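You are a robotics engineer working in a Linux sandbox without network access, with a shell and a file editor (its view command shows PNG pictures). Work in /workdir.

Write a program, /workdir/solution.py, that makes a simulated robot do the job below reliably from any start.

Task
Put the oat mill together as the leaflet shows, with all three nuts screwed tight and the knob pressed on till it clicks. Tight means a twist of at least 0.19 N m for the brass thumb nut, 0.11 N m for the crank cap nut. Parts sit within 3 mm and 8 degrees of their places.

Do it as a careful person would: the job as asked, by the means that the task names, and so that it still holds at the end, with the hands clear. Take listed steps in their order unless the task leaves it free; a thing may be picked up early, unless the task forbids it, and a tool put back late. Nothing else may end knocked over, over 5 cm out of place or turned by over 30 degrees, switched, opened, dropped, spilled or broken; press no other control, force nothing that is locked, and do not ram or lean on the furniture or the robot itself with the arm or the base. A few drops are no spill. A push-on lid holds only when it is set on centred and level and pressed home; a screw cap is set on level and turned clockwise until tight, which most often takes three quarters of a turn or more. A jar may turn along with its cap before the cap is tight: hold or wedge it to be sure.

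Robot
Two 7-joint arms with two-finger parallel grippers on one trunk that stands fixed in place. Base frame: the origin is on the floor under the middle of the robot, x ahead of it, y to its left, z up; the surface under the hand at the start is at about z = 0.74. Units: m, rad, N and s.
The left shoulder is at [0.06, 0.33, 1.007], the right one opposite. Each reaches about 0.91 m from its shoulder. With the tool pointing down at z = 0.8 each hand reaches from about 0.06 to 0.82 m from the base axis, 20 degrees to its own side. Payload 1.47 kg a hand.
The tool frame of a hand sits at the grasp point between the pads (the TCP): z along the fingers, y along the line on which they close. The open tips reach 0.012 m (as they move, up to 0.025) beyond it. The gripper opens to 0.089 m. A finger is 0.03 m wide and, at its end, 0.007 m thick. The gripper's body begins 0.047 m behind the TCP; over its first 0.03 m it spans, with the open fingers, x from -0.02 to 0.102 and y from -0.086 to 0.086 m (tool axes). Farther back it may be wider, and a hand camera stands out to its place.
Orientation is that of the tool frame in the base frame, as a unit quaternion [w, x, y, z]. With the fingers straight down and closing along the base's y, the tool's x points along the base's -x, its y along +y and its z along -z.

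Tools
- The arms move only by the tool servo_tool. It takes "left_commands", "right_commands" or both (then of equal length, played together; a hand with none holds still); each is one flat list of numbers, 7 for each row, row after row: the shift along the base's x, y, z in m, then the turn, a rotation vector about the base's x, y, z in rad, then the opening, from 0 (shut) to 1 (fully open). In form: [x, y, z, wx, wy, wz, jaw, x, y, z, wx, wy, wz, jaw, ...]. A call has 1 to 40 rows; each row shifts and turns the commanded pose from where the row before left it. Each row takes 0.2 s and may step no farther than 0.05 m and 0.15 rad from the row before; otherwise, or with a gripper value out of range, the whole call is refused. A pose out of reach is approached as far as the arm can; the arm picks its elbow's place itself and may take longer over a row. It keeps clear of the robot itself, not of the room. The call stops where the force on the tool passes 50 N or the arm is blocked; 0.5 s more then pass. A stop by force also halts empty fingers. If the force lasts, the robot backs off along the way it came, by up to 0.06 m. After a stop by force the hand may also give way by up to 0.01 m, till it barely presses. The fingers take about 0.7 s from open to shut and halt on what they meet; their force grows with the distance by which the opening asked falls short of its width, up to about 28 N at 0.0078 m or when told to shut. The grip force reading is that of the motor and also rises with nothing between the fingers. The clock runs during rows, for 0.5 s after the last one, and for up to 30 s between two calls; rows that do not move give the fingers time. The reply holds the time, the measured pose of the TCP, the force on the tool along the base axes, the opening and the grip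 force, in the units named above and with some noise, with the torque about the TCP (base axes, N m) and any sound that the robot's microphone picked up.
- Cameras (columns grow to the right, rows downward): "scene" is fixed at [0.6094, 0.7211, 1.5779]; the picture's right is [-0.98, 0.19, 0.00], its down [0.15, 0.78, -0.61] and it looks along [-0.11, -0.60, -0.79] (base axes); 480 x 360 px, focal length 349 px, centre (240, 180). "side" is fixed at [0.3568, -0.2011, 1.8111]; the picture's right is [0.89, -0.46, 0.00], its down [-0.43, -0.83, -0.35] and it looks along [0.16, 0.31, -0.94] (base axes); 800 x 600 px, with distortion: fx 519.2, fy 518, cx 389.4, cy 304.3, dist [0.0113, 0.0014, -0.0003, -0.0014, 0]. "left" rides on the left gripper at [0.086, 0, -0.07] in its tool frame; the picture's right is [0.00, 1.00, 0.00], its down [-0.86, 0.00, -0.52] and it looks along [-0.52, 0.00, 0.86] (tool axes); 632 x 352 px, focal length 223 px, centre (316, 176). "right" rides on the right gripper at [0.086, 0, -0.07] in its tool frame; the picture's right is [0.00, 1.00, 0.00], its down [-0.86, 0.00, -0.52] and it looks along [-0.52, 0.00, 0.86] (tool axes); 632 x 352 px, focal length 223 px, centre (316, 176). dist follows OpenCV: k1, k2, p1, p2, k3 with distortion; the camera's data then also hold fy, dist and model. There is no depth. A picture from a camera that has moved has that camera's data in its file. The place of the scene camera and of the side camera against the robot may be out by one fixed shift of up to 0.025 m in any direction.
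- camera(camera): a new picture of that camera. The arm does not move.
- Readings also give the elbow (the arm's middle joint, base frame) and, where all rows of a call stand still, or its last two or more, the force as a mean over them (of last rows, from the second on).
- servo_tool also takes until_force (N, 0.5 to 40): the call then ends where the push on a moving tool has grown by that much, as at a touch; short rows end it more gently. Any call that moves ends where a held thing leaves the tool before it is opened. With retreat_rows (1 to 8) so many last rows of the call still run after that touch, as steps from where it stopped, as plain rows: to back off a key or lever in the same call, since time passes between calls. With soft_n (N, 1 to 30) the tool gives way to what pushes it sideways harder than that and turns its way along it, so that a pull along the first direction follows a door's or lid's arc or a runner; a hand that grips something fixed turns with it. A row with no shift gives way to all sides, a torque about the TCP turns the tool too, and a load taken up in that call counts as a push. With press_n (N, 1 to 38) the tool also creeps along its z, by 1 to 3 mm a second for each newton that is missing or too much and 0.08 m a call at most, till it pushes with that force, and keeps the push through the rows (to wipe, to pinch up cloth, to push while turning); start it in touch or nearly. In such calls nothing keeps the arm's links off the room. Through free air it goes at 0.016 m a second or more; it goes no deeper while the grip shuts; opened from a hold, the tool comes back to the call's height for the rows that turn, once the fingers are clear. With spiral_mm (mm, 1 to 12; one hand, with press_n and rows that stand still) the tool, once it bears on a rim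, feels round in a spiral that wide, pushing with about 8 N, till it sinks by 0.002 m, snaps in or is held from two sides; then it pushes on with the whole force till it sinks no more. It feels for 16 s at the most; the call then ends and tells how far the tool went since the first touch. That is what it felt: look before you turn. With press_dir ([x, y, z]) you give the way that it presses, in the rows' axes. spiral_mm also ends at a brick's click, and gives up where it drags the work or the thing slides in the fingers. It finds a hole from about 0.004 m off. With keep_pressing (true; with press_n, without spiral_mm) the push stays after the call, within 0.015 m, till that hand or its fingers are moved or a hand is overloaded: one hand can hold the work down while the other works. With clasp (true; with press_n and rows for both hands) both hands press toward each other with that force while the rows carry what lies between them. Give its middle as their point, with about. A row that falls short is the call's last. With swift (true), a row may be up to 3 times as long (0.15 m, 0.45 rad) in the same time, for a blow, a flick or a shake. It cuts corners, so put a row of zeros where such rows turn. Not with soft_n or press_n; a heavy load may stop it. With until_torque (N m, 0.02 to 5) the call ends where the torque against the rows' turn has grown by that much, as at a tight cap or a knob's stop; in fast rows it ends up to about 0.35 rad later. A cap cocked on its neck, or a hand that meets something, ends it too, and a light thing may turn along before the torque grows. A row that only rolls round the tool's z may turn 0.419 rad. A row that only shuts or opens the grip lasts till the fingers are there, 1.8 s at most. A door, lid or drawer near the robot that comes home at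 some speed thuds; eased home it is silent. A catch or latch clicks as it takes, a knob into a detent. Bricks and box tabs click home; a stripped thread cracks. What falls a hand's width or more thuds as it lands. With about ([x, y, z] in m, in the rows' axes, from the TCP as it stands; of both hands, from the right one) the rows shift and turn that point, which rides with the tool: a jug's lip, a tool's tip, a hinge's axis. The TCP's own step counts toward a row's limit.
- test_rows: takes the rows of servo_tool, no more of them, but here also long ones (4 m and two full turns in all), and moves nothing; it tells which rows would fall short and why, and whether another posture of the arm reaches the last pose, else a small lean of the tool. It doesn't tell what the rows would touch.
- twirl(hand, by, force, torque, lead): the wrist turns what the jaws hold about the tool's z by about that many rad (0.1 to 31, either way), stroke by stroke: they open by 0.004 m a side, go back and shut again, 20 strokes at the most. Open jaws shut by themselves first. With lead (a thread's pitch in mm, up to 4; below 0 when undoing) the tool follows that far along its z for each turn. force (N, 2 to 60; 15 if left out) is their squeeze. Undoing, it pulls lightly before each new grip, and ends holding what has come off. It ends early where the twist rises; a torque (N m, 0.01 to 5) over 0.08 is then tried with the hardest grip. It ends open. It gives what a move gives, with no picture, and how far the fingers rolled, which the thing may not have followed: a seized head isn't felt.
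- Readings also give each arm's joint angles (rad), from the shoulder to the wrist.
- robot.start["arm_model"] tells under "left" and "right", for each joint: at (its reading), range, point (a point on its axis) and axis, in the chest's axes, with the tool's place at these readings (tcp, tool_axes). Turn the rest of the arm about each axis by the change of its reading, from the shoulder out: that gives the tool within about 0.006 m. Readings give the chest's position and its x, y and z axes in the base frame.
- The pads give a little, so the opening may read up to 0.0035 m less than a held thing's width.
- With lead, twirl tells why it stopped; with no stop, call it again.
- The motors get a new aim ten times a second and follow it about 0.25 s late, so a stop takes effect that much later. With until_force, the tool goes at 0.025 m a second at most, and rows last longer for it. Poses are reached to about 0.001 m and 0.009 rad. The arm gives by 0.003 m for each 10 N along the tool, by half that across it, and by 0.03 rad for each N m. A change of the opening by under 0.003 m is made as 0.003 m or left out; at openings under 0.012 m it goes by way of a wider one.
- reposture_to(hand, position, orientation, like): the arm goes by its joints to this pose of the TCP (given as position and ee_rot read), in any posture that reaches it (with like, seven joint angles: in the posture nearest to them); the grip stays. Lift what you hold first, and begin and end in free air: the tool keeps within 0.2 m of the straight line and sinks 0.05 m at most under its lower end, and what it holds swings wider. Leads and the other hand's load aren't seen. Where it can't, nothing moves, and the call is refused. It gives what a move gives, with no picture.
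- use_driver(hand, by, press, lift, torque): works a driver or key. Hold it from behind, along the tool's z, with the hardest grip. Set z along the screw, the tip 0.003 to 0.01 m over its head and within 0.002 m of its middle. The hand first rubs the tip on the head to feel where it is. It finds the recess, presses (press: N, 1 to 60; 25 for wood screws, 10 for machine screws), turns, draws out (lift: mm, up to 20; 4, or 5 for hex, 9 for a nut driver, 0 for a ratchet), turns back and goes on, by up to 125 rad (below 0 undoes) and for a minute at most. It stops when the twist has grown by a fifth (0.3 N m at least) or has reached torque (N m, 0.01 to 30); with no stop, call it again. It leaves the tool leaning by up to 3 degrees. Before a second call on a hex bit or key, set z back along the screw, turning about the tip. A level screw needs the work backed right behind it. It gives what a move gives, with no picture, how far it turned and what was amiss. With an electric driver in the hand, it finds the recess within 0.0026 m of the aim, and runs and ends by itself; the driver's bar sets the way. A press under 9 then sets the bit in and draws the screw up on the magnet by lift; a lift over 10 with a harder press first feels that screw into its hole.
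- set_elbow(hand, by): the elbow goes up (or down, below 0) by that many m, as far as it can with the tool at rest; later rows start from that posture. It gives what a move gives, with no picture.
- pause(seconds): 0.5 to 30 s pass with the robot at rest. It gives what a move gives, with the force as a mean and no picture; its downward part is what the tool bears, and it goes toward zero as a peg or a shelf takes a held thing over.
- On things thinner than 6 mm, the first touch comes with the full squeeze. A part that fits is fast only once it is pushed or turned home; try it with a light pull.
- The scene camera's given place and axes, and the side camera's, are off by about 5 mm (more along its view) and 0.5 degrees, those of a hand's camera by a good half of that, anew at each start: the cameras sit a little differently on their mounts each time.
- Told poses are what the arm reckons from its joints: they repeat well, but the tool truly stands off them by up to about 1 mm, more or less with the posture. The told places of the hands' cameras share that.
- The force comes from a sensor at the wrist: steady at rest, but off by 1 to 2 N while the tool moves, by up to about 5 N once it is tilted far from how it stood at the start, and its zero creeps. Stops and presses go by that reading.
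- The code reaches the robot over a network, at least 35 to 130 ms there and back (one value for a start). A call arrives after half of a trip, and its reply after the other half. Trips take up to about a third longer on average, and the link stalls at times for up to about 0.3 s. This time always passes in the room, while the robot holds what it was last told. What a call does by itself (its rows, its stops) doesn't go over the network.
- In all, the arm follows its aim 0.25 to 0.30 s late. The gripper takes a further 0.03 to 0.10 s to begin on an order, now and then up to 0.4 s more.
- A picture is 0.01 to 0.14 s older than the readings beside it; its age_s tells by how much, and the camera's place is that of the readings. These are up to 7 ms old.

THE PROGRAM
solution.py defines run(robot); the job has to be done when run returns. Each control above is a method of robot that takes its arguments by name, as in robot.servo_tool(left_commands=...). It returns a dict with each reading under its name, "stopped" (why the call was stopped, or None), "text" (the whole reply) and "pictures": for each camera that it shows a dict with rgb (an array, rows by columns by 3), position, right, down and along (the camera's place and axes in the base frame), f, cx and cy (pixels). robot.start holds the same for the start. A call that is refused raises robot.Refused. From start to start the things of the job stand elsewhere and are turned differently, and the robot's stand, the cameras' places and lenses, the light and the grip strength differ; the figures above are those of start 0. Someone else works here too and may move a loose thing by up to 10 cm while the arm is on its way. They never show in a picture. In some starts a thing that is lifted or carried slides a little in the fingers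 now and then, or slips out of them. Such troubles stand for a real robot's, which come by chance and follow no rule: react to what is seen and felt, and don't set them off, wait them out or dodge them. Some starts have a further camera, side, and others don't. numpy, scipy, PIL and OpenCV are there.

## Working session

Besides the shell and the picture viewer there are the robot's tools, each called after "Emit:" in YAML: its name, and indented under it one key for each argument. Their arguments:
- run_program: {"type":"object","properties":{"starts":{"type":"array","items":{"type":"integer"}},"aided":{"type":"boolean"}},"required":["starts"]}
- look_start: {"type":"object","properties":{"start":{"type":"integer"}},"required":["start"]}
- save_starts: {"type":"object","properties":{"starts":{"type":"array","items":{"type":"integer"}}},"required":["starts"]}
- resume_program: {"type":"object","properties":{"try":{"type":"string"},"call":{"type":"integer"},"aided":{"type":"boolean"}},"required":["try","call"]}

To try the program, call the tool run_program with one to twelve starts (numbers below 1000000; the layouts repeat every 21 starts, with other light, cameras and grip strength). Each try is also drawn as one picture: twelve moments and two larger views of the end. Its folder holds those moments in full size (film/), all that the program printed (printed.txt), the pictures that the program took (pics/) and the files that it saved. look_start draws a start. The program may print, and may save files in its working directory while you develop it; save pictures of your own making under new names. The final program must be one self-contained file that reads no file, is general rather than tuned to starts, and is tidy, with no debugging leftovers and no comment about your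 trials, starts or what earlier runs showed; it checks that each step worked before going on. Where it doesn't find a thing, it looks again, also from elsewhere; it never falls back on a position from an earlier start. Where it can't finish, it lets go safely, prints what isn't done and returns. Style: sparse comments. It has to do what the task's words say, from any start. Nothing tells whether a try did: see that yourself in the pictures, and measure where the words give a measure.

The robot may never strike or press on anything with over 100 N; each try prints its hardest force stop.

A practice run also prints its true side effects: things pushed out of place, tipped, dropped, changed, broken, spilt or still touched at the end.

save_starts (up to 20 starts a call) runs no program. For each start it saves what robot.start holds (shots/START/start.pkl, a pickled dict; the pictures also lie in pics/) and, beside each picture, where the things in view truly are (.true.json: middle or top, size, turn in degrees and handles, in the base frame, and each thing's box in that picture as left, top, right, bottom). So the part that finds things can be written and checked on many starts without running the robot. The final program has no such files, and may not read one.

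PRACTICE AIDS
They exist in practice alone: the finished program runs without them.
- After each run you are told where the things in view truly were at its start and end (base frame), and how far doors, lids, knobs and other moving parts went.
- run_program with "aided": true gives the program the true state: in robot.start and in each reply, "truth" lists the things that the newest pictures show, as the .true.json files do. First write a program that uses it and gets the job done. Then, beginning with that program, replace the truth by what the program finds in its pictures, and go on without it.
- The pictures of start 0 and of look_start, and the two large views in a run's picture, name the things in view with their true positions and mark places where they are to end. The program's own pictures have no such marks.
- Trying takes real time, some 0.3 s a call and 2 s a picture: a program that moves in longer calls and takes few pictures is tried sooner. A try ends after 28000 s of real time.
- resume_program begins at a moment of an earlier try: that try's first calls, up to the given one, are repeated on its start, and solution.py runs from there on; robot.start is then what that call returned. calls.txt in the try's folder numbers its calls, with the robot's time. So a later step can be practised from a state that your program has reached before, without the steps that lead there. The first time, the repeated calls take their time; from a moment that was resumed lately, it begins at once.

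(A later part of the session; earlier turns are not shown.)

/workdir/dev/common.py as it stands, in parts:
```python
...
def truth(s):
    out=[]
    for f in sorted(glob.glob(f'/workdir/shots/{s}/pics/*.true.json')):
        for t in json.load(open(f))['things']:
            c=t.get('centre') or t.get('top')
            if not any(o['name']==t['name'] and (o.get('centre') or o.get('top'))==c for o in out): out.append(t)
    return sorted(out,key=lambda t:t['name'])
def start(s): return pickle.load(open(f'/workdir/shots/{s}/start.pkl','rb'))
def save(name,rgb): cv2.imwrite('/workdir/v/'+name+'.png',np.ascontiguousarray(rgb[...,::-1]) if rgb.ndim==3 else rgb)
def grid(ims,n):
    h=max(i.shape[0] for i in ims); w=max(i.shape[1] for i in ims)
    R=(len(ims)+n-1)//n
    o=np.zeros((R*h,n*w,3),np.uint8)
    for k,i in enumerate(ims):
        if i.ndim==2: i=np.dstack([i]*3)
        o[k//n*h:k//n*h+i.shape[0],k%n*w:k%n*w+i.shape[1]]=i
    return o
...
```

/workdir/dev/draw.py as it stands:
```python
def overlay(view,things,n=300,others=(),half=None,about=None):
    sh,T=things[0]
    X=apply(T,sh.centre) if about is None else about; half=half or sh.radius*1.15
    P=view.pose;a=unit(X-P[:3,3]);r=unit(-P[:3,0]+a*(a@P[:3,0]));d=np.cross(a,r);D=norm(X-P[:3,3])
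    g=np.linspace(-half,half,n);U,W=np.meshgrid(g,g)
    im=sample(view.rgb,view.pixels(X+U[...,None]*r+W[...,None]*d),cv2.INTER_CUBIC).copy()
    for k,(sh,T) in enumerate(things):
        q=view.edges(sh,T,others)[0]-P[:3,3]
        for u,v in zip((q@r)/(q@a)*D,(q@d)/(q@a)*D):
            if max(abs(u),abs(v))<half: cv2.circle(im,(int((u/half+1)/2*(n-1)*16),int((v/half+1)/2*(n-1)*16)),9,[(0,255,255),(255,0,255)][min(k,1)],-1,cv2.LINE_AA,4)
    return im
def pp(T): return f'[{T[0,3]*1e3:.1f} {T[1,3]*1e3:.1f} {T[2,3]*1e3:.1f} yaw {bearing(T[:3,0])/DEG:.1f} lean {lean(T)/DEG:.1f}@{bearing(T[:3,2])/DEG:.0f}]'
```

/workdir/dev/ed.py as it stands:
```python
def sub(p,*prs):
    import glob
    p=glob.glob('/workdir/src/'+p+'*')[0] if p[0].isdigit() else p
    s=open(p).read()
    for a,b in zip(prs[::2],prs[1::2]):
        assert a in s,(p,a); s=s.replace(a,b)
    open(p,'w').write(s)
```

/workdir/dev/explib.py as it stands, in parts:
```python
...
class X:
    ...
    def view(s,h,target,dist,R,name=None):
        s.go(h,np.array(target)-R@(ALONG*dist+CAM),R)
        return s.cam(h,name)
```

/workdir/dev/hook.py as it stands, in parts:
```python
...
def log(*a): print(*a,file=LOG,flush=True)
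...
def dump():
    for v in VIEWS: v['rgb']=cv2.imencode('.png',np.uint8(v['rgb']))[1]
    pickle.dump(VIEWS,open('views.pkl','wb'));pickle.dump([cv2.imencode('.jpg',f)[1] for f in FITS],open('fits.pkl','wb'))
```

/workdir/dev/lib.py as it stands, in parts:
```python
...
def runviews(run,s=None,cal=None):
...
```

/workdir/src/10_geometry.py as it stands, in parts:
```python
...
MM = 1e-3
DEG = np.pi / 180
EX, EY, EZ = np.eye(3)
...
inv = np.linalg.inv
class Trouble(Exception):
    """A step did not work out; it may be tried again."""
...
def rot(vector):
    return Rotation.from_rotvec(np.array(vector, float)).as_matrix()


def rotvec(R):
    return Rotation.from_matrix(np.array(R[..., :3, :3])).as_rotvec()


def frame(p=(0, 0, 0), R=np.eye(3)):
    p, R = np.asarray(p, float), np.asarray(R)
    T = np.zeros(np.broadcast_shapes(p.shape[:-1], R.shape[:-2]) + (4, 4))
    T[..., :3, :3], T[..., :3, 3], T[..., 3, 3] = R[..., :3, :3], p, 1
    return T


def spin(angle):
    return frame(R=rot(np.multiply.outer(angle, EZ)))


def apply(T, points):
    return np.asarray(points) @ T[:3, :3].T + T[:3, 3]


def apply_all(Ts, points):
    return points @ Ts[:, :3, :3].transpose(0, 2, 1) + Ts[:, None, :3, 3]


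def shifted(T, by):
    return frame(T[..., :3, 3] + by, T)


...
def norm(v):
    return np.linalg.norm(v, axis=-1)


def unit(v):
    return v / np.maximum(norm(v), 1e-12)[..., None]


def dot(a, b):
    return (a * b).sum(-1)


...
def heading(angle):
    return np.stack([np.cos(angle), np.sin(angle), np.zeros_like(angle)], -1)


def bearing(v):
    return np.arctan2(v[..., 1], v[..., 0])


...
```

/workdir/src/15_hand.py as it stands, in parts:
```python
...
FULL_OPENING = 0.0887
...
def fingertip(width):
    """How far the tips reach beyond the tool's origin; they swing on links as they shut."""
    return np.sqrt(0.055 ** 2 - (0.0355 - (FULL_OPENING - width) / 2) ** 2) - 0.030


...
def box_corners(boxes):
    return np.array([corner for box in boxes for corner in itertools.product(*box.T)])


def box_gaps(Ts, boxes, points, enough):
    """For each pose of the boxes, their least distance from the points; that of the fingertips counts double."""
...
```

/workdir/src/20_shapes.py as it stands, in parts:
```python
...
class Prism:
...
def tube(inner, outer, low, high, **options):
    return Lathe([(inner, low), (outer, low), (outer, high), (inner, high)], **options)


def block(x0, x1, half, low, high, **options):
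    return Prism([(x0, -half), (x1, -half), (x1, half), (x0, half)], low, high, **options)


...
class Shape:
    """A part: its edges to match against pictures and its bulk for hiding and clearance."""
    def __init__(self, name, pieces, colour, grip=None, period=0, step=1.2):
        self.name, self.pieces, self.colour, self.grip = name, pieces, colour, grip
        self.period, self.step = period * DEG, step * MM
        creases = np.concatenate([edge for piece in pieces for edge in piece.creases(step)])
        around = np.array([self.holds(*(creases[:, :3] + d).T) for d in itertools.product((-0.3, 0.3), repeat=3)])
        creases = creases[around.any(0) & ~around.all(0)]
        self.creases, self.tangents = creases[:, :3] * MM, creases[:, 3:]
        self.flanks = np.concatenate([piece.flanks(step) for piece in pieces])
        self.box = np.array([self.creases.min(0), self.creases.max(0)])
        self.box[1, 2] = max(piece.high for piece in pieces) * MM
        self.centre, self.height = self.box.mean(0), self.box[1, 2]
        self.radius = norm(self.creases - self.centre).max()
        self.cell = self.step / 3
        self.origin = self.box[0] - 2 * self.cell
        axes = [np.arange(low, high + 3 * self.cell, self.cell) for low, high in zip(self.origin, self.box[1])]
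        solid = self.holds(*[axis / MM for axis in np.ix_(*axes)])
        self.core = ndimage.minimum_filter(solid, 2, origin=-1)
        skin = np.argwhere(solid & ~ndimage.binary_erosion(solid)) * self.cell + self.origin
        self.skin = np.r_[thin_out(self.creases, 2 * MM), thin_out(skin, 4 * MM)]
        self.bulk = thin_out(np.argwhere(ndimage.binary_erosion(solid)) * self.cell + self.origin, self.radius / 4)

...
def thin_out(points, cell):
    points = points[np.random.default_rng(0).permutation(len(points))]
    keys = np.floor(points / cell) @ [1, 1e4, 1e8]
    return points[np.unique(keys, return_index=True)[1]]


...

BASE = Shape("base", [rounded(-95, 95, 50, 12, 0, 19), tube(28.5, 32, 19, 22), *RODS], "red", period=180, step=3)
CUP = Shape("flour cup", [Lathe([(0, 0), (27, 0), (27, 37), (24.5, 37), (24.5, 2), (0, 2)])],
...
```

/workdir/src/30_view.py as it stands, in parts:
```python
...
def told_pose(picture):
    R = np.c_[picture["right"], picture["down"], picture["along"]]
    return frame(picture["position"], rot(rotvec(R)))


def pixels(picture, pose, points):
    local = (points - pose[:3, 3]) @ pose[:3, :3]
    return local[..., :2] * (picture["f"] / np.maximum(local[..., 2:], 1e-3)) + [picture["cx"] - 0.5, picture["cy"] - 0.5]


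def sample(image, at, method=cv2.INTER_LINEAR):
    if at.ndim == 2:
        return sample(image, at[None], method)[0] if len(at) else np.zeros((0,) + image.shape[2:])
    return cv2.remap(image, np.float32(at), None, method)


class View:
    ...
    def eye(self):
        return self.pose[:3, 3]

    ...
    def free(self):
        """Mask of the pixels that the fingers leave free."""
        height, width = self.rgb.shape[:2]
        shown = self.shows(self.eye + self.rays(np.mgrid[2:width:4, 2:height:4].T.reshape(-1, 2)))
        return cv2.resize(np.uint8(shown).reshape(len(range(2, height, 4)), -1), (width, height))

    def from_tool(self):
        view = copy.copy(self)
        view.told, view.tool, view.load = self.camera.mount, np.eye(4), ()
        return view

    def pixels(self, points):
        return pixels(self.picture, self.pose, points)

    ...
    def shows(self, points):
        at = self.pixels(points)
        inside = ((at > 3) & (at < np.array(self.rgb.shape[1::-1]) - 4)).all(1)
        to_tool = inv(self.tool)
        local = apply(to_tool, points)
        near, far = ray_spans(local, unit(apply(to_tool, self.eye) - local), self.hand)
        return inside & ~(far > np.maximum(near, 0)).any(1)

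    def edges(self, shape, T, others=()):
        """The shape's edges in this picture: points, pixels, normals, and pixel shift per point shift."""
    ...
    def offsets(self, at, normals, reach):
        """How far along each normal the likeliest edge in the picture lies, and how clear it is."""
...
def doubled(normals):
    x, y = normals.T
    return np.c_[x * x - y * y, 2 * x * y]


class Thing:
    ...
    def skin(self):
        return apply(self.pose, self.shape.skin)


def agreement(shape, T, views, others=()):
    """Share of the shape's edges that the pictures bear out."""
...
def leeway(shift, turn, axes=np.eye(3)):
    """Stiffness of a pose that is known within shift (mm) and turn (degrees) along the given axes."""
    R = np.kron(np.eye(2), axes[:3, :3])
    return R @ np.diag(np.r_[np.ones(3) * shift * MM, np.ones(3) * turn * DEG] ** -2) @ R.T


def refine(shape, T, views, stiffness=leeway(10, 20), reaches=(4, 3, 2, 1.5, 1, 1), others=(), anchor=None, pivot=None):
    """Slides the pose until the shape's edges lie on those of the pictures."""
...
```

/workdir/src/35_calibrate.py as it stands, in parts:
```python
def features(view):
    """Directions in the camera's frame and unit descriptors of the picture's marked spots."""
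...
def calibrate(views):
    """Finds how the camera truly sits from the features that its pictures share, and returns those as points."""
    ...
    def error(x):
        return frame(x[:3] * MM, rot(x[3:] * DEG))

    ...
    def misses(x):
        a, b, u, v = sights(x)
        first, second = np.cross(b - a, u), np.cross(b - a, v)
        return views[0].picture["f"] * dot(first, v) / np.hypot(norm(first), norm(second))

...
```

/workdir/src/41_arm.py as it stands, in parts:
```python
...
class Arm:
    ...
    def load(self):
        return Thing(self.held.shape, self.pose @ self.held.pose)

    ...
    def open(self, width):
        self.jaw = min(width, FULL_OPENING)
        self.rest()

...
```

View /workdir/v/a.png

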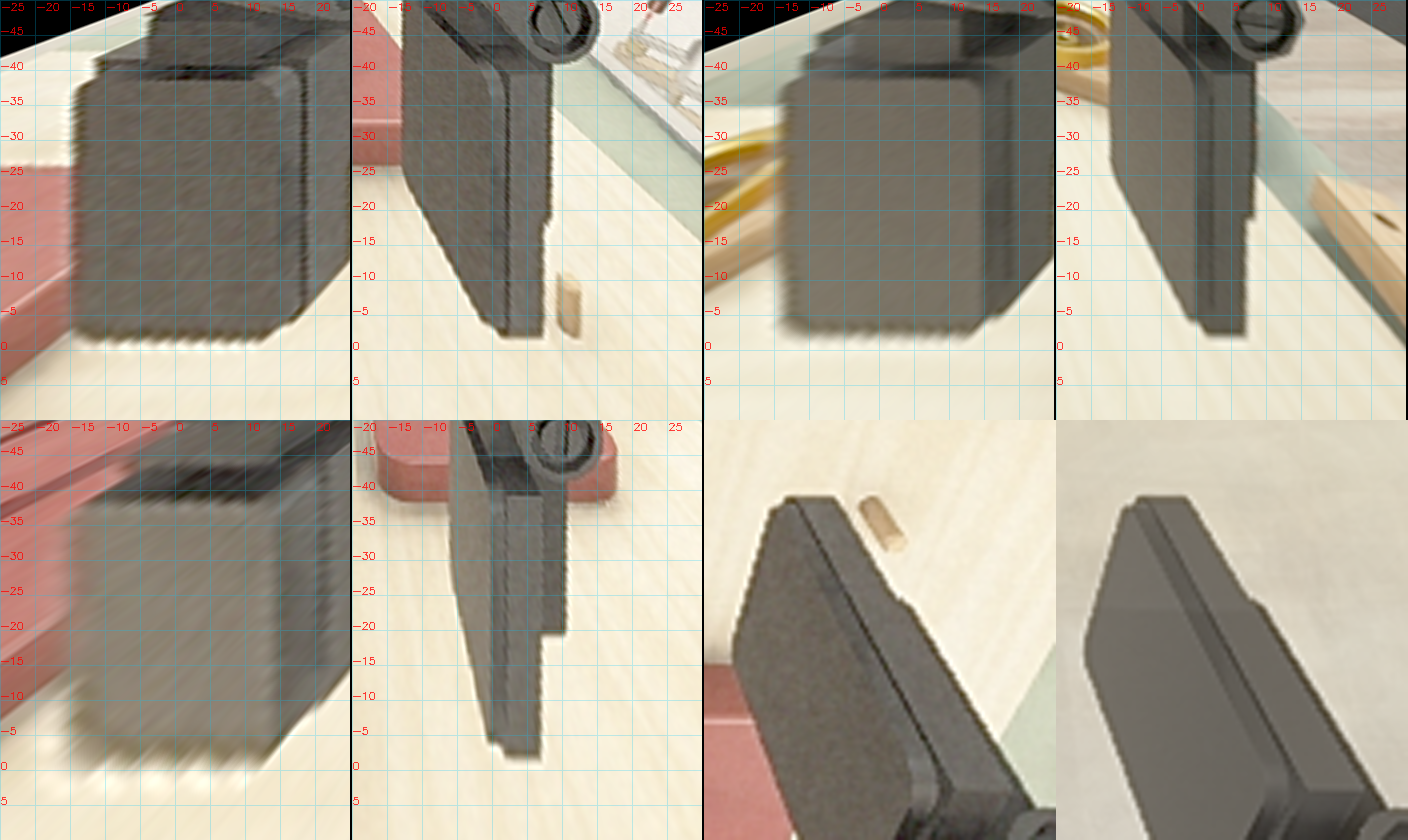

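```bash
cd /workdir/dev && cat > q.py <<'EOF'
from lib import *
CAL=pickle.load(open('cal18.pkl','rb'));D=[]
def sides(c,width=FULL_OPENING):
    S=np.array([[[-10,0,c[0]],[9,0,c[0]]],[[c[1],0,-33],[c[1],0,-8]],[[15,3.5,c[2]],[15,5.5,c[2]]],[[15,c[3],-5],[15,c[3],-16]]])*MM+[0,width/2,fingertip(width)]
    S=np.r_[S,S*[1,-1,1]];return np.concatenate(np.linspace(S[:,0],S[:,1],12,axis=1)),np.repeat(unit(S[:,1]-S[:,0]),12,0)
c0=np.array([-2.2,-14.3,-2,7.3]);E=lambda x:frame(x[:3]*MM,rot(x[3:6]*DEG))
for s in range(12):
  for h in('left','right'):
    V,C=runviews(18,s);V=[v for v in V if v.side==h][:15];calibrate(V);e=C[h].error;x=np.r_[e[:3,3]*1e3,rotvec(e)/DEG]
    u=View(dict(V[0].picture,rgb=np.mean([v.rgb for v in V],0)),C[h],FULL_OPENING).from_tool()
    P,Tn=sides(c0);y=x.copy()
    for reach in(8,4,2):
        at=u.pixels(P);n=unit(u.pixels(P+MM*Tn)-at)@[[0,1],[-1,0]];o,cl=u.offsets(at,n,reach);tg=at+o[:,None]*n
        f=lambda d,c=c0,tg=tg,n=n,u=u,x=x:dot(pixels(u.picture,u.told@E(x+np.r_[d,np.zeros(6-len(d))]),sides(c)[0])-tg,n)
        r=least_squares(f,np.zeros(3),loss='soft_l1',f_scale=.3);C[h].error=E(x+np.r_[r.x,0,0,0])
    D.append((s,h,f,u))
r=least_squares(lambda c:np.concatenate([d[2](np.zeros(3),c) for d in D]),c0,loss='soft_l1',f_scale=.7);print(r.x);c=r.x
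r=least_squares(lambda z:np.r_[np.concatenate([d[2](z[4+3*i:7+3*i],z[:4]) for i,d in enumerate(D)]),z[4:]],np.r_[c,np.zeros(72)],loss='soft_l1',f_scale=.5);c=r.x[:4];print(c,r.x[4:].reshape(-1,3).mean(0))
for s,h,f,u in D:
    r=least_squares(f,np.zeros(3),loss='soft_l1',f_scale=.3,args=(c,));print(s,h,(u.told[:3,:3]@r.x).round(2),r.fun.reshape(8,12).mean(1).round(2))
EOF
python q.py
```

```text
[ -2.0522 -14.225   -2.1454   7.5126]
[ -2.1304 -14.3804  -2.2829   7.4239] [-0.0057  0.0865  0.0567]
0 left [0.04 0.17 1.1 ] [ 0.08 -0.23  0.18 -0.06  0.04  0.09  0.23  0.08]
0 right [0.64 0.78 1.38] [-0.13  0.01 -0.07 -0.12 -0.13 -0.04 -0.05 -0.16]
1 left [-0.17 -0.93  0.81] [ 0.2   0.01  0.22  0.17  0.16 -0.12  0.29  0.04]
1 right [0.02 0.02 0.26] [-0.02 -0.13  0.11 -0.11  0.02  0.11  0.07  0.08]
2 left [-0.56  0.24  0.28] [ 0.06  0.08  0.14  0.1   0.07 -0.15  0.13 -0.03]
2 right [ 0.05 -0.01 -0.06] [-0.05  0.04  0.06 -0.01 -0.1   0.05  0.09 -0.04]
3 left [-0.21 -0.54  0.39] [ 0.14 -0.04  0.08  0.1   0.11  0.    0.11  0.1 ]
3 right [ 0.   -0.11 -0.27] [-0.06 -0.18  0.01 -0.2   0.01  0.22 -0.04  0.14]
4 left [-0.06  0.24 -1.23] [-0.05 -0.05 -0.24 -0.06 -0.09  0.29 -0.19  0.1 ]
4 right [ 0.23 -0.    0.19] [-0.05  0.05 -0.11 -0.   -0.08  0.03 -0.09 -0.03]
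5 left [-0.19  0.45  0.36] [-0.08 -0.34  0.14 -0.33  0.16  0.28 -0.03  0.43]
5 right [-0.2   0.14 -0.81] [-0.07  0.15 -0.01  0.02 -0.03 -0.21 -0.03 -0.17]
6 left [-0.76  0.14 -0.38] [ 0.04  0.23 -0.18  0.17 -0.07 -0.18 -0.09 -0.15]
6 right [-0.02  0.32 -0.42] [-0.01 -0.02  0.02 -0.05  0.   -0.07  0.01 -0.06]
7 left [ 0.24 -0.24  0.93] [ 0.18 -0.13  0.09  0.06  0.15 -0.    0.13  0.12]
7 right [ 0.05 -0.55 -0.05] [ 0.05 -0.02  0.09  0.02  0.05 -0.06  0.09 -0.01]
8 left [-0.32 -0.22  0.18] [ 0.01  0.09 -0.08  0.08  0.05 -0.06 -0.11  0.01]
8 right [-0.47  0.1  -1.19] [-0.04  0.03 -0.05 -0.02 -0.02 -0.04 -0.06 -0.06]
9 left [-0.15  0.29  0.09] [-0.06  0.05 -0.23 -0.   -0.06  0.03 -0.21 -0.03]
9 right [-0.05 -0.54 -0.23] [-0.01 -0.09  0.09 -0.06  0.09  0.08  0.02  0.13]
10 left [-0.61  0.23 -0.29] [ 0.04  0.16 -0.16  0.15 -0.1  -0.11 -0.05 -0.13]
10 right [-0.28  0.02 -0.69] [-0.11  0.05  0.02 -0.07 -0.01 -0.06 -0.05 -0.06]
11 left [0.02 0.19 0.12] [ 0.1   0.    0.25  0.05  0.08 -0.22  0.24 -0.07]
11 right [ 0.2  -0.34 -0.33] [ 0.03 -0.04  0.11 -0.   -0.03 -0.02  0.17 -0.06]
```

```bash
cd /workdir/dev && python - <<'EOF'
from ed import sub
sub('15','''def hand_boxes(width):''','''def finger_outline(width):
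    """Points and tangents along the edges that the fingertips show to the hand's camera."""
    sides = np.array([[[-10, 0, -2.1], [9, 0, -2.1]], [[-14.3, 0, -33], [-14.3, 0, -8]],
                      [[15, 3.5, -2.2], [15, 5.5, -2.2]], [[15, 7.45, -5], [15, 7.45, -16]]])
    sides = sides * MM + [0, width / 2, fingertip(width)]
    first, last = np.r_[sides, sides * [1, -1, 1]].transpose(1, 0, 2)
    return np.concatenate(np.linspace(first, last, 12, axis=1)), np.repeat(unit(last - first), 12, 0)


def hand_boxes(width):''')
sub('35','''def calibrate(views):
    """Finds how the camera truly sits from the features that its pictures share, and returns those as points."""
    camera, told = views[0].camera, np.array([view.told for view in views])
    found = [features(view) for view in views]
''','''def calibrate(views):
    """Finds how the camera truly sits, from the open fingers and from shared features; returns those as points."""
    camera, told = views[0].camera, np.array([view.told for view in views])
    found = [features(view) for view in views]
    blend = View(dict(views[0].picture, rgb=np.mean([view.rgb for view in views], 0)), camera, FULL_OPENING).from_tool()
    outline, tangents = finger_outline(FULL_OPENING)
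''','''    x = np.zeros(6)
    for slack, scale in ((12, 1.5), (4, 0.4), (2, 0.2)):''','''    def residuals(x):
        return np.r_[misses(x), np.tile(dot(pixels(blend.picture, blend.told @ error(x), outline) - seen, normals), weight)]

    x = np.zeros(6)
    for slack, scale, weight in ((12, 1.5, 0), (6, 3, 40), (3, 0.5, 40), (2, 0.25, 40)):''','''        x = least_squares(misses, x,''','''        at = blend.pixels(outline)
        normals = unit(blend.pixels(outline + MM * tangents) - at) @ [[0, 1], [-1, 0]]
        seen = at + normals * blend.offsets(at, normals, slack)[0][:, None]
        x = least_squares(residuals, x,''')
EOF
cat > prep.py <<'EOF'
import sys
from lib import *
run=int(sys.argv[1]);OUT={}
for d in sorted(glob.glob(f'/workdir/runs/{run:03d}_start*')):
    s=int(d.split('start')[1]);V,C=runviews(run,s);Pc=[]
    for h in C:
        Pc.append(calibrate([v for v in V if v.side==h][:15]));E=C[h].error;OUT[s,h]=np.r_[E[:3,3]*1e3,rotvec(E)/DEG]
    OUT[s]=np.concatenate(Pc);print(s,[round(np.median(p[abs(p[:,2]-.749)<.002,2])*1e3,2).item() for p in Pc],end='; ')
pickle.dump(OUT,open(f'cal{run}.pkl','wb'))
EOF
python prep.py 18
cat >> lib.py <<'EOF'
def survey(s,run=18):
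    CAL=pickle.load(open(f'/workdir/dev/cal{run}.pkl','rb'));V,C=runviews(run,s,{h:CAL[s,h] for h in('left','right')})
    return V[:15]+V[19:36]+V[40:],CAL[s]
EOF
cat > q.py <<'EOF'
from lib import *
ims=[]
for s in range(0,12,2):
    V,cloud=survey(s);m=np.array([t['centre'] for t in truth(s) if t['name']=='mill axle'][0])+[-.05,.165,0]
    X=np.dstack([*np.meshgrid(m[0]+np.arange(.45,-.3,-.002),m[1]+np.arange(.62,-.68,-.002),indexing='ij'),np.full((375,650),.749)]);S=[]
    for v in V:
        at=v.pixels(X);S.append(np.where(sample(v.free,at,0)[...,None]>0,sample(v.smooth,at),np.nan))
    im=np.uint8(np.nan_to_num(np.nanmedian(S,0)));p=cloud[(cloud[:,2]>.765)&(cloud[:,2]<1.1)]
    for q in p: cv2.circle(im,(int((m[1]+.62-q[1])/.002),int((m[0]+.45-q[0])/.002)),0,(255,0,255),-1)
    ims.append(im)
save('a',grid(ims,3))
EOF
python q.py 2>&1 | grep -v -i warn
```

```text
0 [749.24, 749.34]; 1 [749.61, 748.77]; 10 [748.24, 748.89]; 11 [749.21, 748.69]; 2 [749.36, 748.94]; 3 [748.98, 748.86]; 4 [749.44, 749.5]; 5 [749.13, 748.92]; 6 [749.73, 748.89]; 7 [748.82, 749.16]; 8 [749.59, 749.53]; 9 [749.49, 748.86]; 
```

View /workdir/v/a.png

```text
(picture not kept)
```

```bash
cd /workdir/dev && cat > q.py <<'EOF'
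from lib import *
import warnings;warnings.simplefilter('ignore')
def mos(V,X):
    S=[]
    for v in V:
        at=v.pixels(X);S.append(np.where(sample(v.free,at,0)[...,None]>0,sample(v.smooth,at),np.nan))
    return np.uint8(np.nan_to_num(np.nanmedian(S,0)))
ims=[]
for s in (0,5,9):
    V,cloud=survey(s);m=np.array([t['centre'] for t in truth(s) if t['name']=='mill axle'][0])+[-.05,.165,0];m[2]=.749
    B=refine(BASE,frame(m,spin(-np.pi/2)),V);print(s,pp(B),end=' ')
    for o,d,a in(((.36,-.04),EX,EY),((-.36,-.04),-EX,EY),((0,.115),EY,EX),((0,-.205),-EY,EX)):
        u=np.arange(-12,12,.1)*MM;X=apply(B,np.r_[o,0]+u[:,None,None]*d+np.linspace(-.14,.14,60)[:,None]*a)
        p=np.median(mos([v for v in V if (apply(inv(B),v.eye)-np.r_[o,0])@d<0],X)[...,0],1);g=ndimage.gaussian_filter1d(p,8,order=1);print(round((np.r_[o,0]@d+u[g.argmin()])*1e3,1),end=' ')
    for sh,p in[(Shape('p',[tube(0,2.5,0,15)],'wood'),(x,.05,0)) for x in(-.32,-.205,-.15)]+[(Shape('p',[block(-7,7,20,0,20)],'wood'),(.245,-.14,0)),(Shape('p',[tube(3,14,0,12)],'wood'),(.165,.05,0))]:
        print(((inv(B)@refine(sh,B@frame(p),V,leeway(5,.1)))[:3,3]*1e3).round(1),end='')
    p=cloud[(cloud[:,2]>.77)&(cloud[:,0]>m[0]+.11)&(abs(cloud[:,1]-m[1])<.3)&(cloud[:,0]<m[0]+.35)];q=p
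    for tol in(.05,.02,.01,.005,.003):
        c=q.mean(0);n=np.linalg.svd(q-c,full_matrices=0)[2][2];q=p[abs((p-c)@n)<tol]
    n*=np.sign(n[2]);a=unit(np.cross(EZ,n));up=np.cross(n,a);c=c-up*(c[2]-.74)/up[2];print(' n',n,np.percentile((q-c)@a,[.5,99.5]),np.percentile((q-c)@up,[.5,99.5]))
    ims.append(mos(V,c+np.arange(.35,-.02,-.001)[:,None,None]*up+np.arange(-.28,.28,.001)[:,None]*a))
save('a',grid(ims,3))
EOF
python q.py
```

```text
0 [632.4 89.8 748.7 yaw -89.8 lean 0.2@-138] 361.9 359.2 115.3 205.5 [-320.9   48.6    5.5][-205.    50.     0.6][-150.    49.6    0.8][ 242.4 -140.6    1.3][165.8  49.8   1.2] n [-0.8546 -0.1502  0.4972] [-0.1621  0.2271] [0.0348 0.2202]
5 [682.8 39.4 749.1 yaw -89.9 lean 0.2@172] 359.9 359.2 114.5 205.6 [-319.1   47.4   -1.6][-204.1   49.4    1. ][-149.1   49.3    1.2][ 242.3 -140.6   -0.2][165.2  49.7   0.1] n [-0.8658  0.009   0.5004] [-0.1982  0.1904] [0.0347 0.2261]
9 [582.0 -10.6 748.6 yaw -90.0 lean 0.1@108] 359.1 360.4 114.7 206.1 [-314.8   49.4    1.6][-204.8   49.6    1.1][-149.8   49.6    1.4][ 242.1 -139.9   -0.4][164.8  49.8   0.6] n [-0.86    0.0943  0.5015] [-0.2165  0.1741] [0.035 0.228]
```

View /workdir/v/a.png

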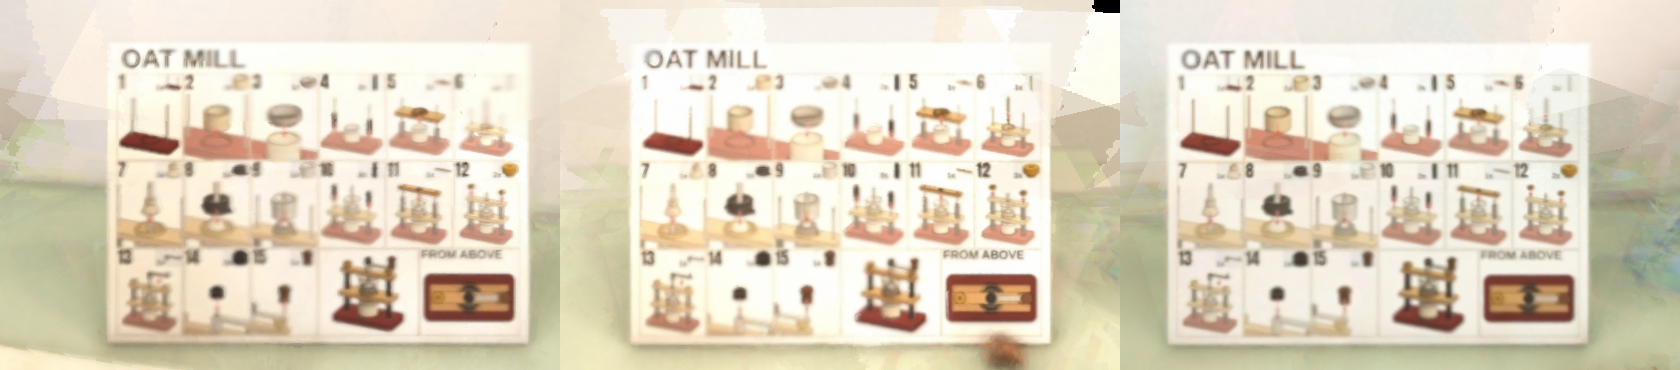

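```bash
cd /workdir/dev && python - <<'EOF'
from ed import sub
sub('20','''thin_out(skin, 4 * MM)]''','''thin_out(skin, max(4, step) * MM)]''',
'''BASE = Shape("base"''','''BOARD = Shape("board", [block(-360, 360, 160, -9, 0)], "wood", period=180, step=6)
PEG = Shape("peg", [tube(0, 2.5, 0, 16)], "wood")
HOLDER = Shape("axle holder", [tube(3.3, 14, 0, 12)], "wood")
REST = Shape("crank rest", [block(-7, 7, 20, 0, 20)], "wood", period=180, step=2)
FIXTURES = [(HOLDER, 165, 95), (REST, 242, -95)] + [(PEG, -150 - 55 * k, 95) for k in range(4)]
CARD = Shape("leaflet", [Prism([(0, 0), (154, 0), (154, 267)], -214, 214)], "paper", period=360, step=12)

BASE = Shape("base"''')
sub('30','''def pixels(picture, pose, points):
    local = (points - pose[:3, 3]) @ pose[:3, :3]
    return local[..., :2] * (picture["f"] / np.maximum(local[..., 2:], 1e-3)) + [picture["cx"] - 0.5, picture["cy"] - 0.5]
''','''def pixels(picture, pose, points):
    lens = np.array([[picture["f"], 0, picture["cx"] - 0.5], [0, picture["f"], picture["cy"] - 0.5], [0, 0, 1]]) @ pose[:3, :3].T
    local = lens @ np.reshape(points, (-1, 3)).T - lens @ pose[:3, 3:]
    return np.where(local[2] > 1e-3, local[:2] / np.maximum(local[2], 1e-3), -1e3).T.reshape(np.shape(points)[:-1] + (2,))
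''','''    return cv2.remap(image, np.float32(at), None, method)''','''    return cv2.remap(image, np.ascontiguousarray(at, np.float32), None, method)''')
EOF
cat > ../src/50_bench.py <<'EOF'


# The bench and what stands on it

TABLE_HEIGHT = 0.74


def lattice(low, high, cell):
    """Level points in rows along x and columns along y."""
    x, y = np.mgrid[low[0]:high[0]:cell, low[1]:high[1]:cell]
    return np.dstack([x, y, 0 * x])


def is_red(rgb):
    r, g, b = np.moveaxis(np.float32(rgb), -1, 0)
    return np.float32((r > 1.45 * g + 5) & (g < 1.25 * b + 5))


def spot_base(pictures):
    """Roughly where the red base stands, or None."""
    points = lattice((0.25, -0.6), (0.95, 0.6), 0.004) + (TABLE_HEIGHT + 0.03) * EZ
    red = sum(is_red(sample(np.uint8(picture["rgb"]), pixels(picture, told_pose(picture), points))) for picture in pictures)
    red = cv2.GaussianBlur(red, (0, 0), 10)
    return points.reshape(-1, 3)[red.argmax()] if red.max() > 0.4 else None


def vote(views, maps, points):
    """Mean at the points of one map for each picture."""
    total = sum(sample(np.float32(np.dstack([values * view.free, view.free])), view.pixels(points)) for view, values in zip(views, maps))
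    return total[..., 0] / (total[..., 1] + 0.1)


def largest(mask):
    labels, count = ndimage.label(ndimage.binary_opening(mask, iterations=2))
    if not count:
        raise Trouble("the bench is not in the pictures")
    return labels == np.bincount(labels.ravel())[1:].argmax() + 1


def find_base(views, near, height):
    points = lattice(near - 0.25, near + 0.25, 0.002) + (height + 19 * MM) * EZ
    red = points[largest(vote(views, [is_red(view.smooth) for view in views], points) > 0.5)]
    along = np.linalg.eigh(np.cov(red.T))[1][:, 2]
    pose = frame(np.r_[red.mean(0)[:2], height], spin(bearing(-along * np.sign(along[1]))))
    return Thing(BASE, refine(BASE, pose, views, leeway((10, 10, 2), (0.01, 0.01, 5))))


def find_board(views, base):
    spots = apply(base.pose, lattice((-0.12, -0.12), (0.12, 0.12), 0.004).reshape(-1, 3))
    _, pose = max(scan(BOARD, spin(np.arange(-6, 7) * DEG) @ base.pose, spots + BOARD.centre, views[::2]), key=lambda entry: entry[0])
    pose = refine(BOARD, pose, views, leeway((5, 5, 0.1), (0.01, 0.01, 1)))
    ways = [[Thing(shape, T @ frame((x * MM, y * MM, 0))) for shape, x, y in FIXTURES] for T in (pose, pose @ spin(np.pi))]
    return Thing(BOARD, pose), max(ways, key=lambda things: sum(agreement(thing.shape, thing.pose, views) for thing in things))


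def find_leaflet(points, table):
    """The leaflet on its stand, from the feature points that lie over the table."""
    slope = np.arctan2(*CARD.box[1, :2])
    ways = heading(np.arange(0, 360, 0.5) * DEG)
    feet = ways @ points.T - (points[:, 2] - table) * np.tan(slope)
    counts = np.array([np.histogram(row, 1000, (-2, 2))[0] for row in feet])
    best, foot = np.unravel_index(ndimage.uniform_filter1d(counts, 2, axis=1).argmax(), counts.shape)
    on_card = abs(feet[best] - (foot * 0.004 - 2)) < 0.004
    if on_card.sum() < 150:
        return []
    back, across = ways[best], np.cross(ways[best], EZ)
    middle = np.median(feet[best, on_card]) * back + np.percentile(points[on_card] @ across, [0.5, 99.5]).mean() * across
    return [Thing(CARD, frame(middle + table * EZ, np.c_[back, EZ, across]))]


class Bench:
    def __init__(self, views, cloud, near):
        counts, levels = np.histogram(cloud[:, 2], 80, (TABLE_HEIGHT - 0.04, TABLE_HEIGHT + 0.04))
        peaks = levels[np.argsort(-counts * (counts == ndimage.maximum_filter1d(counts, 7)))[:3]]
        self.base = max((find_base(views, near, height) for height in peaks), key=lambda base: agreement(BASE, base.pose, views))
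        self.board, self.fixtures = find_board(views, self.base)
        self.table = self.board.pose[2, 3] + BOARD.box[0, 2]
        self.loose, self.fitted = [], []

        local = lattice((-1, -0.5), (1, 0.6), 0.005) + BOARD.box[0, 2] * EZ
        green = [(tint[..., 0] < -0.06) & (tint[..., 2] < 0.12) for tint in map(self.tints, views)]
        top = local[largest(vote(views, green, apply(self.board.pose, local)) > 0.5)]
        self.extent = np.array([top.min(0), top.max(0)])[:, :2]
        self.leaflet = find_leaflet(cloud[self.on_table(cloud) & (cloud[:, 2] > self.table + 0.03)], self.table)
        self.scenery = np.concatenate([apply(self.board.pose, BOARD.creases), *self.walls(cloud)])

    def walls(self, cloud):
        """A side of the table counts as walled unless floor was seen beyond it."""
        floor = apply(inv(self.board.pose), cloud[abs(cloud[:, 2]) < 0.03])[:, 0]
        for edge in self.extent[:, 0]:
            if (floor / edge > 1.15).sum() < 10:
                wall = np.roll(lattice((-0.6, 0), (0.5, 0.6), 0.02), 1, -1).reshape(-1, 3)
                yield apply(self.board.pose, wall + edge * EX)

    def tints(self, view):
        """Redness, brightness and blueness of each pixel, as logarithms and against the board's colour."""
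        at = view.pixels(apply(self.board.pose, lattice(*BOARD.box, 0.005)))
        shades = np.log(view.smooth + 8)
        shades[..., ::2] -= shades[..., 1:2]
        board = sample(shades, at)[sample(view.free, at) > 0]
        if len(board) > 200:
            view.camera.board_shade = np.median(board[board[:, 1] >= np.median(board[:, 1])], axis=0)
        return shades - view.camera.board_shade

    def on_table(self, points, rim=0.0):
        local = (points - self.board.pose[:3, 3]) @ self.board.pose[:3, :2]
        return ((local > self.extent[0] - rim) & (local < self.extent[1] + rim)).all(-1)

    def on_board(self, points, rim=0.0):
        local = abs((points - self.board.pose[:3, 3]) @ self.board.pose[:3, :2])
        return (local[..., 0] < BOARD.box[1, 0] + rim) & (local[..., 1] < BOARD.box[1, 1] + rim)

    def ground(self, points, rim=0.0):
        return self.table - BOARD.box[0, 2] * self.on_board(points, rim)

    def things(self, without=None):
        return [thing for thing in (self.base, *self.fixtures, *self.leaflet, *self.fitted, *self.loose) if thing is not without]

    def around(self, thing, distance=0.06):
        return [other for other in self.things(thing) if norm(other.skin - thing.centre).min() < distance + thing.shape.radius]

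    def obstacles(self, without=None):
        return np.concatenate([self.scenery] + [thing.skin for thing in self.things(without)])

    def gaps(self, Ts, boxes, points, enough):
        """Clearance of the boxes at each pose; the ground is known well and needs half as much."""
        corners = apply_all(Ts, box_corners(boxes))
        gaps = np.minimum(2 * (corners[..., 2] - self.ground(corners, MM)).min(1), enough)
        above = gaps > 0
        gaps[above] = np.minimum(gaps[above], box_gaps(Ts[above], boxes, points, enough))
        return gaps
EOF
cat > ../src/60_find.py <<'EOF'


# Finding parts

CELL = 3 * MM


def scan(shape, turns, spots, views, ground=None):
    """For each turn of the shape, its best match with the pictures when its middle is at one of the spots."""
    middle = spots.mean(0)
    for R in turns:
        T = frame(middle, R) @ frame(-shape.centre)
        shifts = spots - middle
        if ground:
            low = apply(T, shape.hull)
            low = low[low[:, 2] < low[:, 2].min() + 0.01]
            shifts[:, 2] = (ground(low + shifts[:, None]) - low[:, 2]).max(1)
            lift = shifts[:, 2].mean() * EZ
            T, shifts = shifted(T, lift), shifts - lift
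        total, count = np.zeros(len(spots)), 10
        for view in views:
            points, _, normals, _ = view.edges(shape, T)
            if len(points):
                every = slice(None, None, 1 + len(points) // 70)
                grain = sample(view.soft_grain, view.pixels(points[every] + shifts[:, None]))
                total += grain.reshape(len(spots), -1) @ doubled(normals[every]).ravel()
                count += grain.shape[1]
        yield total.max() / count, shifted(T, shifts[total.argmax()])


def oddness(bench, view):
    """How far each pixel's colour is from that of the bare board or table behind it, and where that can be told."""
    height, width = view.free.shape
    rays = view.rays(np.mgrid[:width, :height].T.reshape(-1, 2)).reshape(height, width, 3)
    behind = view.eye + rays * ((bench.board.pose[2, 3] - view.eye[2]) / np.minimum(rays[..., 2:], -1e-3))
    known = bench.on_table(behind, -0.01) & (view.free > 0) & (rays[..., 2] < -0.4)
    for card in bench.leaflet:
        at = view.pixels(card.skin)
        at = at[(abs(at) < 900).all(1)]
        if len(at):
            known &= cv2.fillConvexPoly(np.ones_like(view.free), cv2.convexHull(np.int32(at)), 0) > 0
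    tints, odd = bench.tints(view) * np.float32([12, 3.5, 10]), np.zeros((height, width), np.float32)
    for part in (known & bench.on_board(behind), known & ~bench.on_board(behind)):
        if part.sum() < 2000:
            known &= ~part
            continue
        bare = np.median(tints[part], axis=0)
        for tolerance in (1.5, 0.6):
            weight = np.float32(part * (np.exp(-(norm(tints - bare) / tolerance) ** 2) + 1e-3))[..., None]
            blend = cv2.blur(cv2.blur(np.dstack([tints * weight, weight]), (71, 71)), (71, 71))
            bare = blend[..., :3] / np.maximum(blend[..., 3:], 1e-9)
        odd[part] = norm(tints - bare)[part]
    return np.dstack([np.minimum(cv2.blur(odd, (3, 3)), 1), np.float32(known)])


def occupancy(views, maps, points):
    """How surely something stands at the points: it has to stand out in all the pictures that show them."""
    odd, known = np.moveaxis([sample(values, view.pixels(points)) for view, values in zip(views, maps)], -1, 0)
    return (known.sum(0) + 0.1) / ((known / (odd + 0.05)).sum(0) + 2)
EOF
python - <<'EOF'
from ed import sub
sub('20','''        self.bulk = ''','''        ways = unit(np.random.default_rng(0).normal(size=(300, 3)))
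        self.hull = thin_out(self.skin[(ways @ self.skin.T).argmax(1)], self.radius / 8)
        self.bulk = ''')
sub('30','''        self.error = np.eye(4)
''','''        self.error = np.eye(4)
        self.board_shade = np.float32([0.05, 5.4, -0.17])
''')
EOF
cat > q.py <<'EOF'
from lib import *
ims=[]
for s in range(12):
    V,cloud=survey(s);m=np.array([t['centre'] for t in truth(s) if t['name']=='mill axle'][0])+[-.05,.165,0];t=time.time()
    b=Bench(V,cloud,spot_base(start(s)['pictures'].values()));t1=time.time()
    X=apply(b.board.pose,lattice(b.extent[0],[b.extent[1,0],.38],CELL));X[...,2]=b.ground(X)
    M=[oddness(b,v) for v in V];O=np.max([occupancy(V,M,X+h*MM*EZ) for h in(8,18)],0)
    print(s,pp(shifted(b.base.pose,-m*[1,1,0])),pp(inv(b.base.pose)@b.board.pose),b.extent.ravel(),len(b.scenery),(b.leaflet[0].pose[:2,3]-m[:2]).round(2),V[0].camera.board_shade.round(2),round(t1-t,1),round(time.time()-t1,1))
    ims.append(cv2.applyColorMap(np.uint8(O.T[::-1].clip(0,1)*255),cv2.COLORMAP_JET)[...,::-1])
save('a',grid(ims,4))
EOF
python q.py
```

```text
Traceback (most recent call last):
  File "/workdir/dev/q.py", line 8, in <module>
    print(s,pp(shifted(b.base.pose,-m*[1,1,0])),pp(inv(b.base.pose)@b.board.pose),b.extent.ravel(),len(b.scenery),(b.leaflet[0].pose[:2,3]-m[:2]).round(2),V[0].camera.board_shade.round(2),round(t1-t,1),round(time.time()-t1,1))
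                                                                                                                   ~~~~~~~~~^^^
IndexError: list index out of range
```

View /workdir/v/a.png

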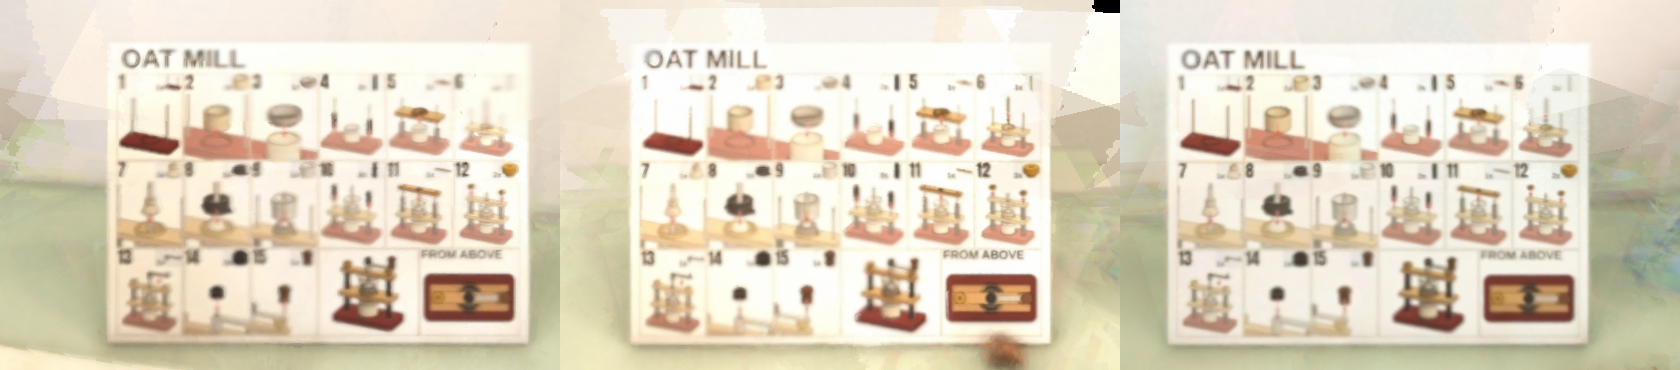

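```bash
cd /workdir/dev && rm -f ../v/a.png; echo 'import os
if os.path.exists("/workdir/v/a.png"): os.remove("/workdir/v/a.png")' >> common.py; cat > q2.py <<'EOF'
from lib import *
for s in (0,2,5,8):
    V,cloud=survey(s)
    b=Bench(V,cloud,spot_base(start(s)['pictures'].values()))
    print(pp(b.base.pose),pp(b.board.pose),b.extent.ravel(),CARD.box.ravel(),len(CARD.skin),BOARD.box.ravel())
    for v in V[0],V[10],V[17],V[28]:
        T=b.tints(v);X=apply(b.board.pose,np.array([[-.45,0,0],[-.45,.2,0],[.45,0,0],[.58,0,0],[.68,0,0]]));k=v.shows(X);print('  ',v.camera.board_shade.round(2),*sample(T,v.pixels(X))[k].round(2))
EOF
python q2.py
```

```text
[632.2 89.6 748.7 yaw -89.8 lean 0.0@-123] [587.4 89.8 749.0 yaw -89.9 lean 0.0@124] [-0.56  -0.2   -0.33   0.555] [ 0.      0.     -0.214   0.154   0.2641  0.214 ] 2618 [-0.36  -0.16  -0.009  0.36   0.16   0.   ]
   [ 0.05  5.52 -0.15] [-0.05 -0.16 -0.01]
   [ 0.07  5.41 -0.15] [-0.08 -0.15 -0.02] [-0.07 -0.15 -0.04]
   [ 0.04  5.53 -0.11] [-0.06 -0.23 -0.09] [-0.07 -0.28 -0.09] [-0.01 -0.05  0.06]
   [ 0.    5.57 -0.05] [-0.01 -0.19 -0.13]
[632.5 -60.2 749.4 yaw -90.0 lean 0.0@-27] [587.5 -60.2 749.1 yaw -90.0 lean 0.0@-95] [-0.56  -0.2   -0.245  0.555] [ 0.      0.     -0.214   0.154   0.2641  0.214 ] 2618 [-0.36  -0.16  -0.009  0.36   0.16   0.   ]
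   [ 0.05  5.41 -0.15] [-0.07 -0.18 -0.02]
   [ 0.06  5.4  -0.16] [-0.08 -0.13 -0.01] [-0.07 -0.15 -0.03] [-0.07 -0.21 -0.05] [-0.07 -0.43 -0.07] [-0.01 -0.16  0.07]
   [ 0.07  5.44 -0.17] [-0.07 -0.33 -0.07]
   [ 0.06  5.51 -0.16] [-0.06 -0.33 -0.08]Traceback (most recent call last):
  File "/workdir/dev/q2.py", line 4, in <module>
    b=Bench(V,cloud,spot_base(start(s)['pictures'].values()))
  File "solution", line 854, in __init__
  File "solution", line 808, in largest
lib.Trouble: the bench is not in the pictures
```

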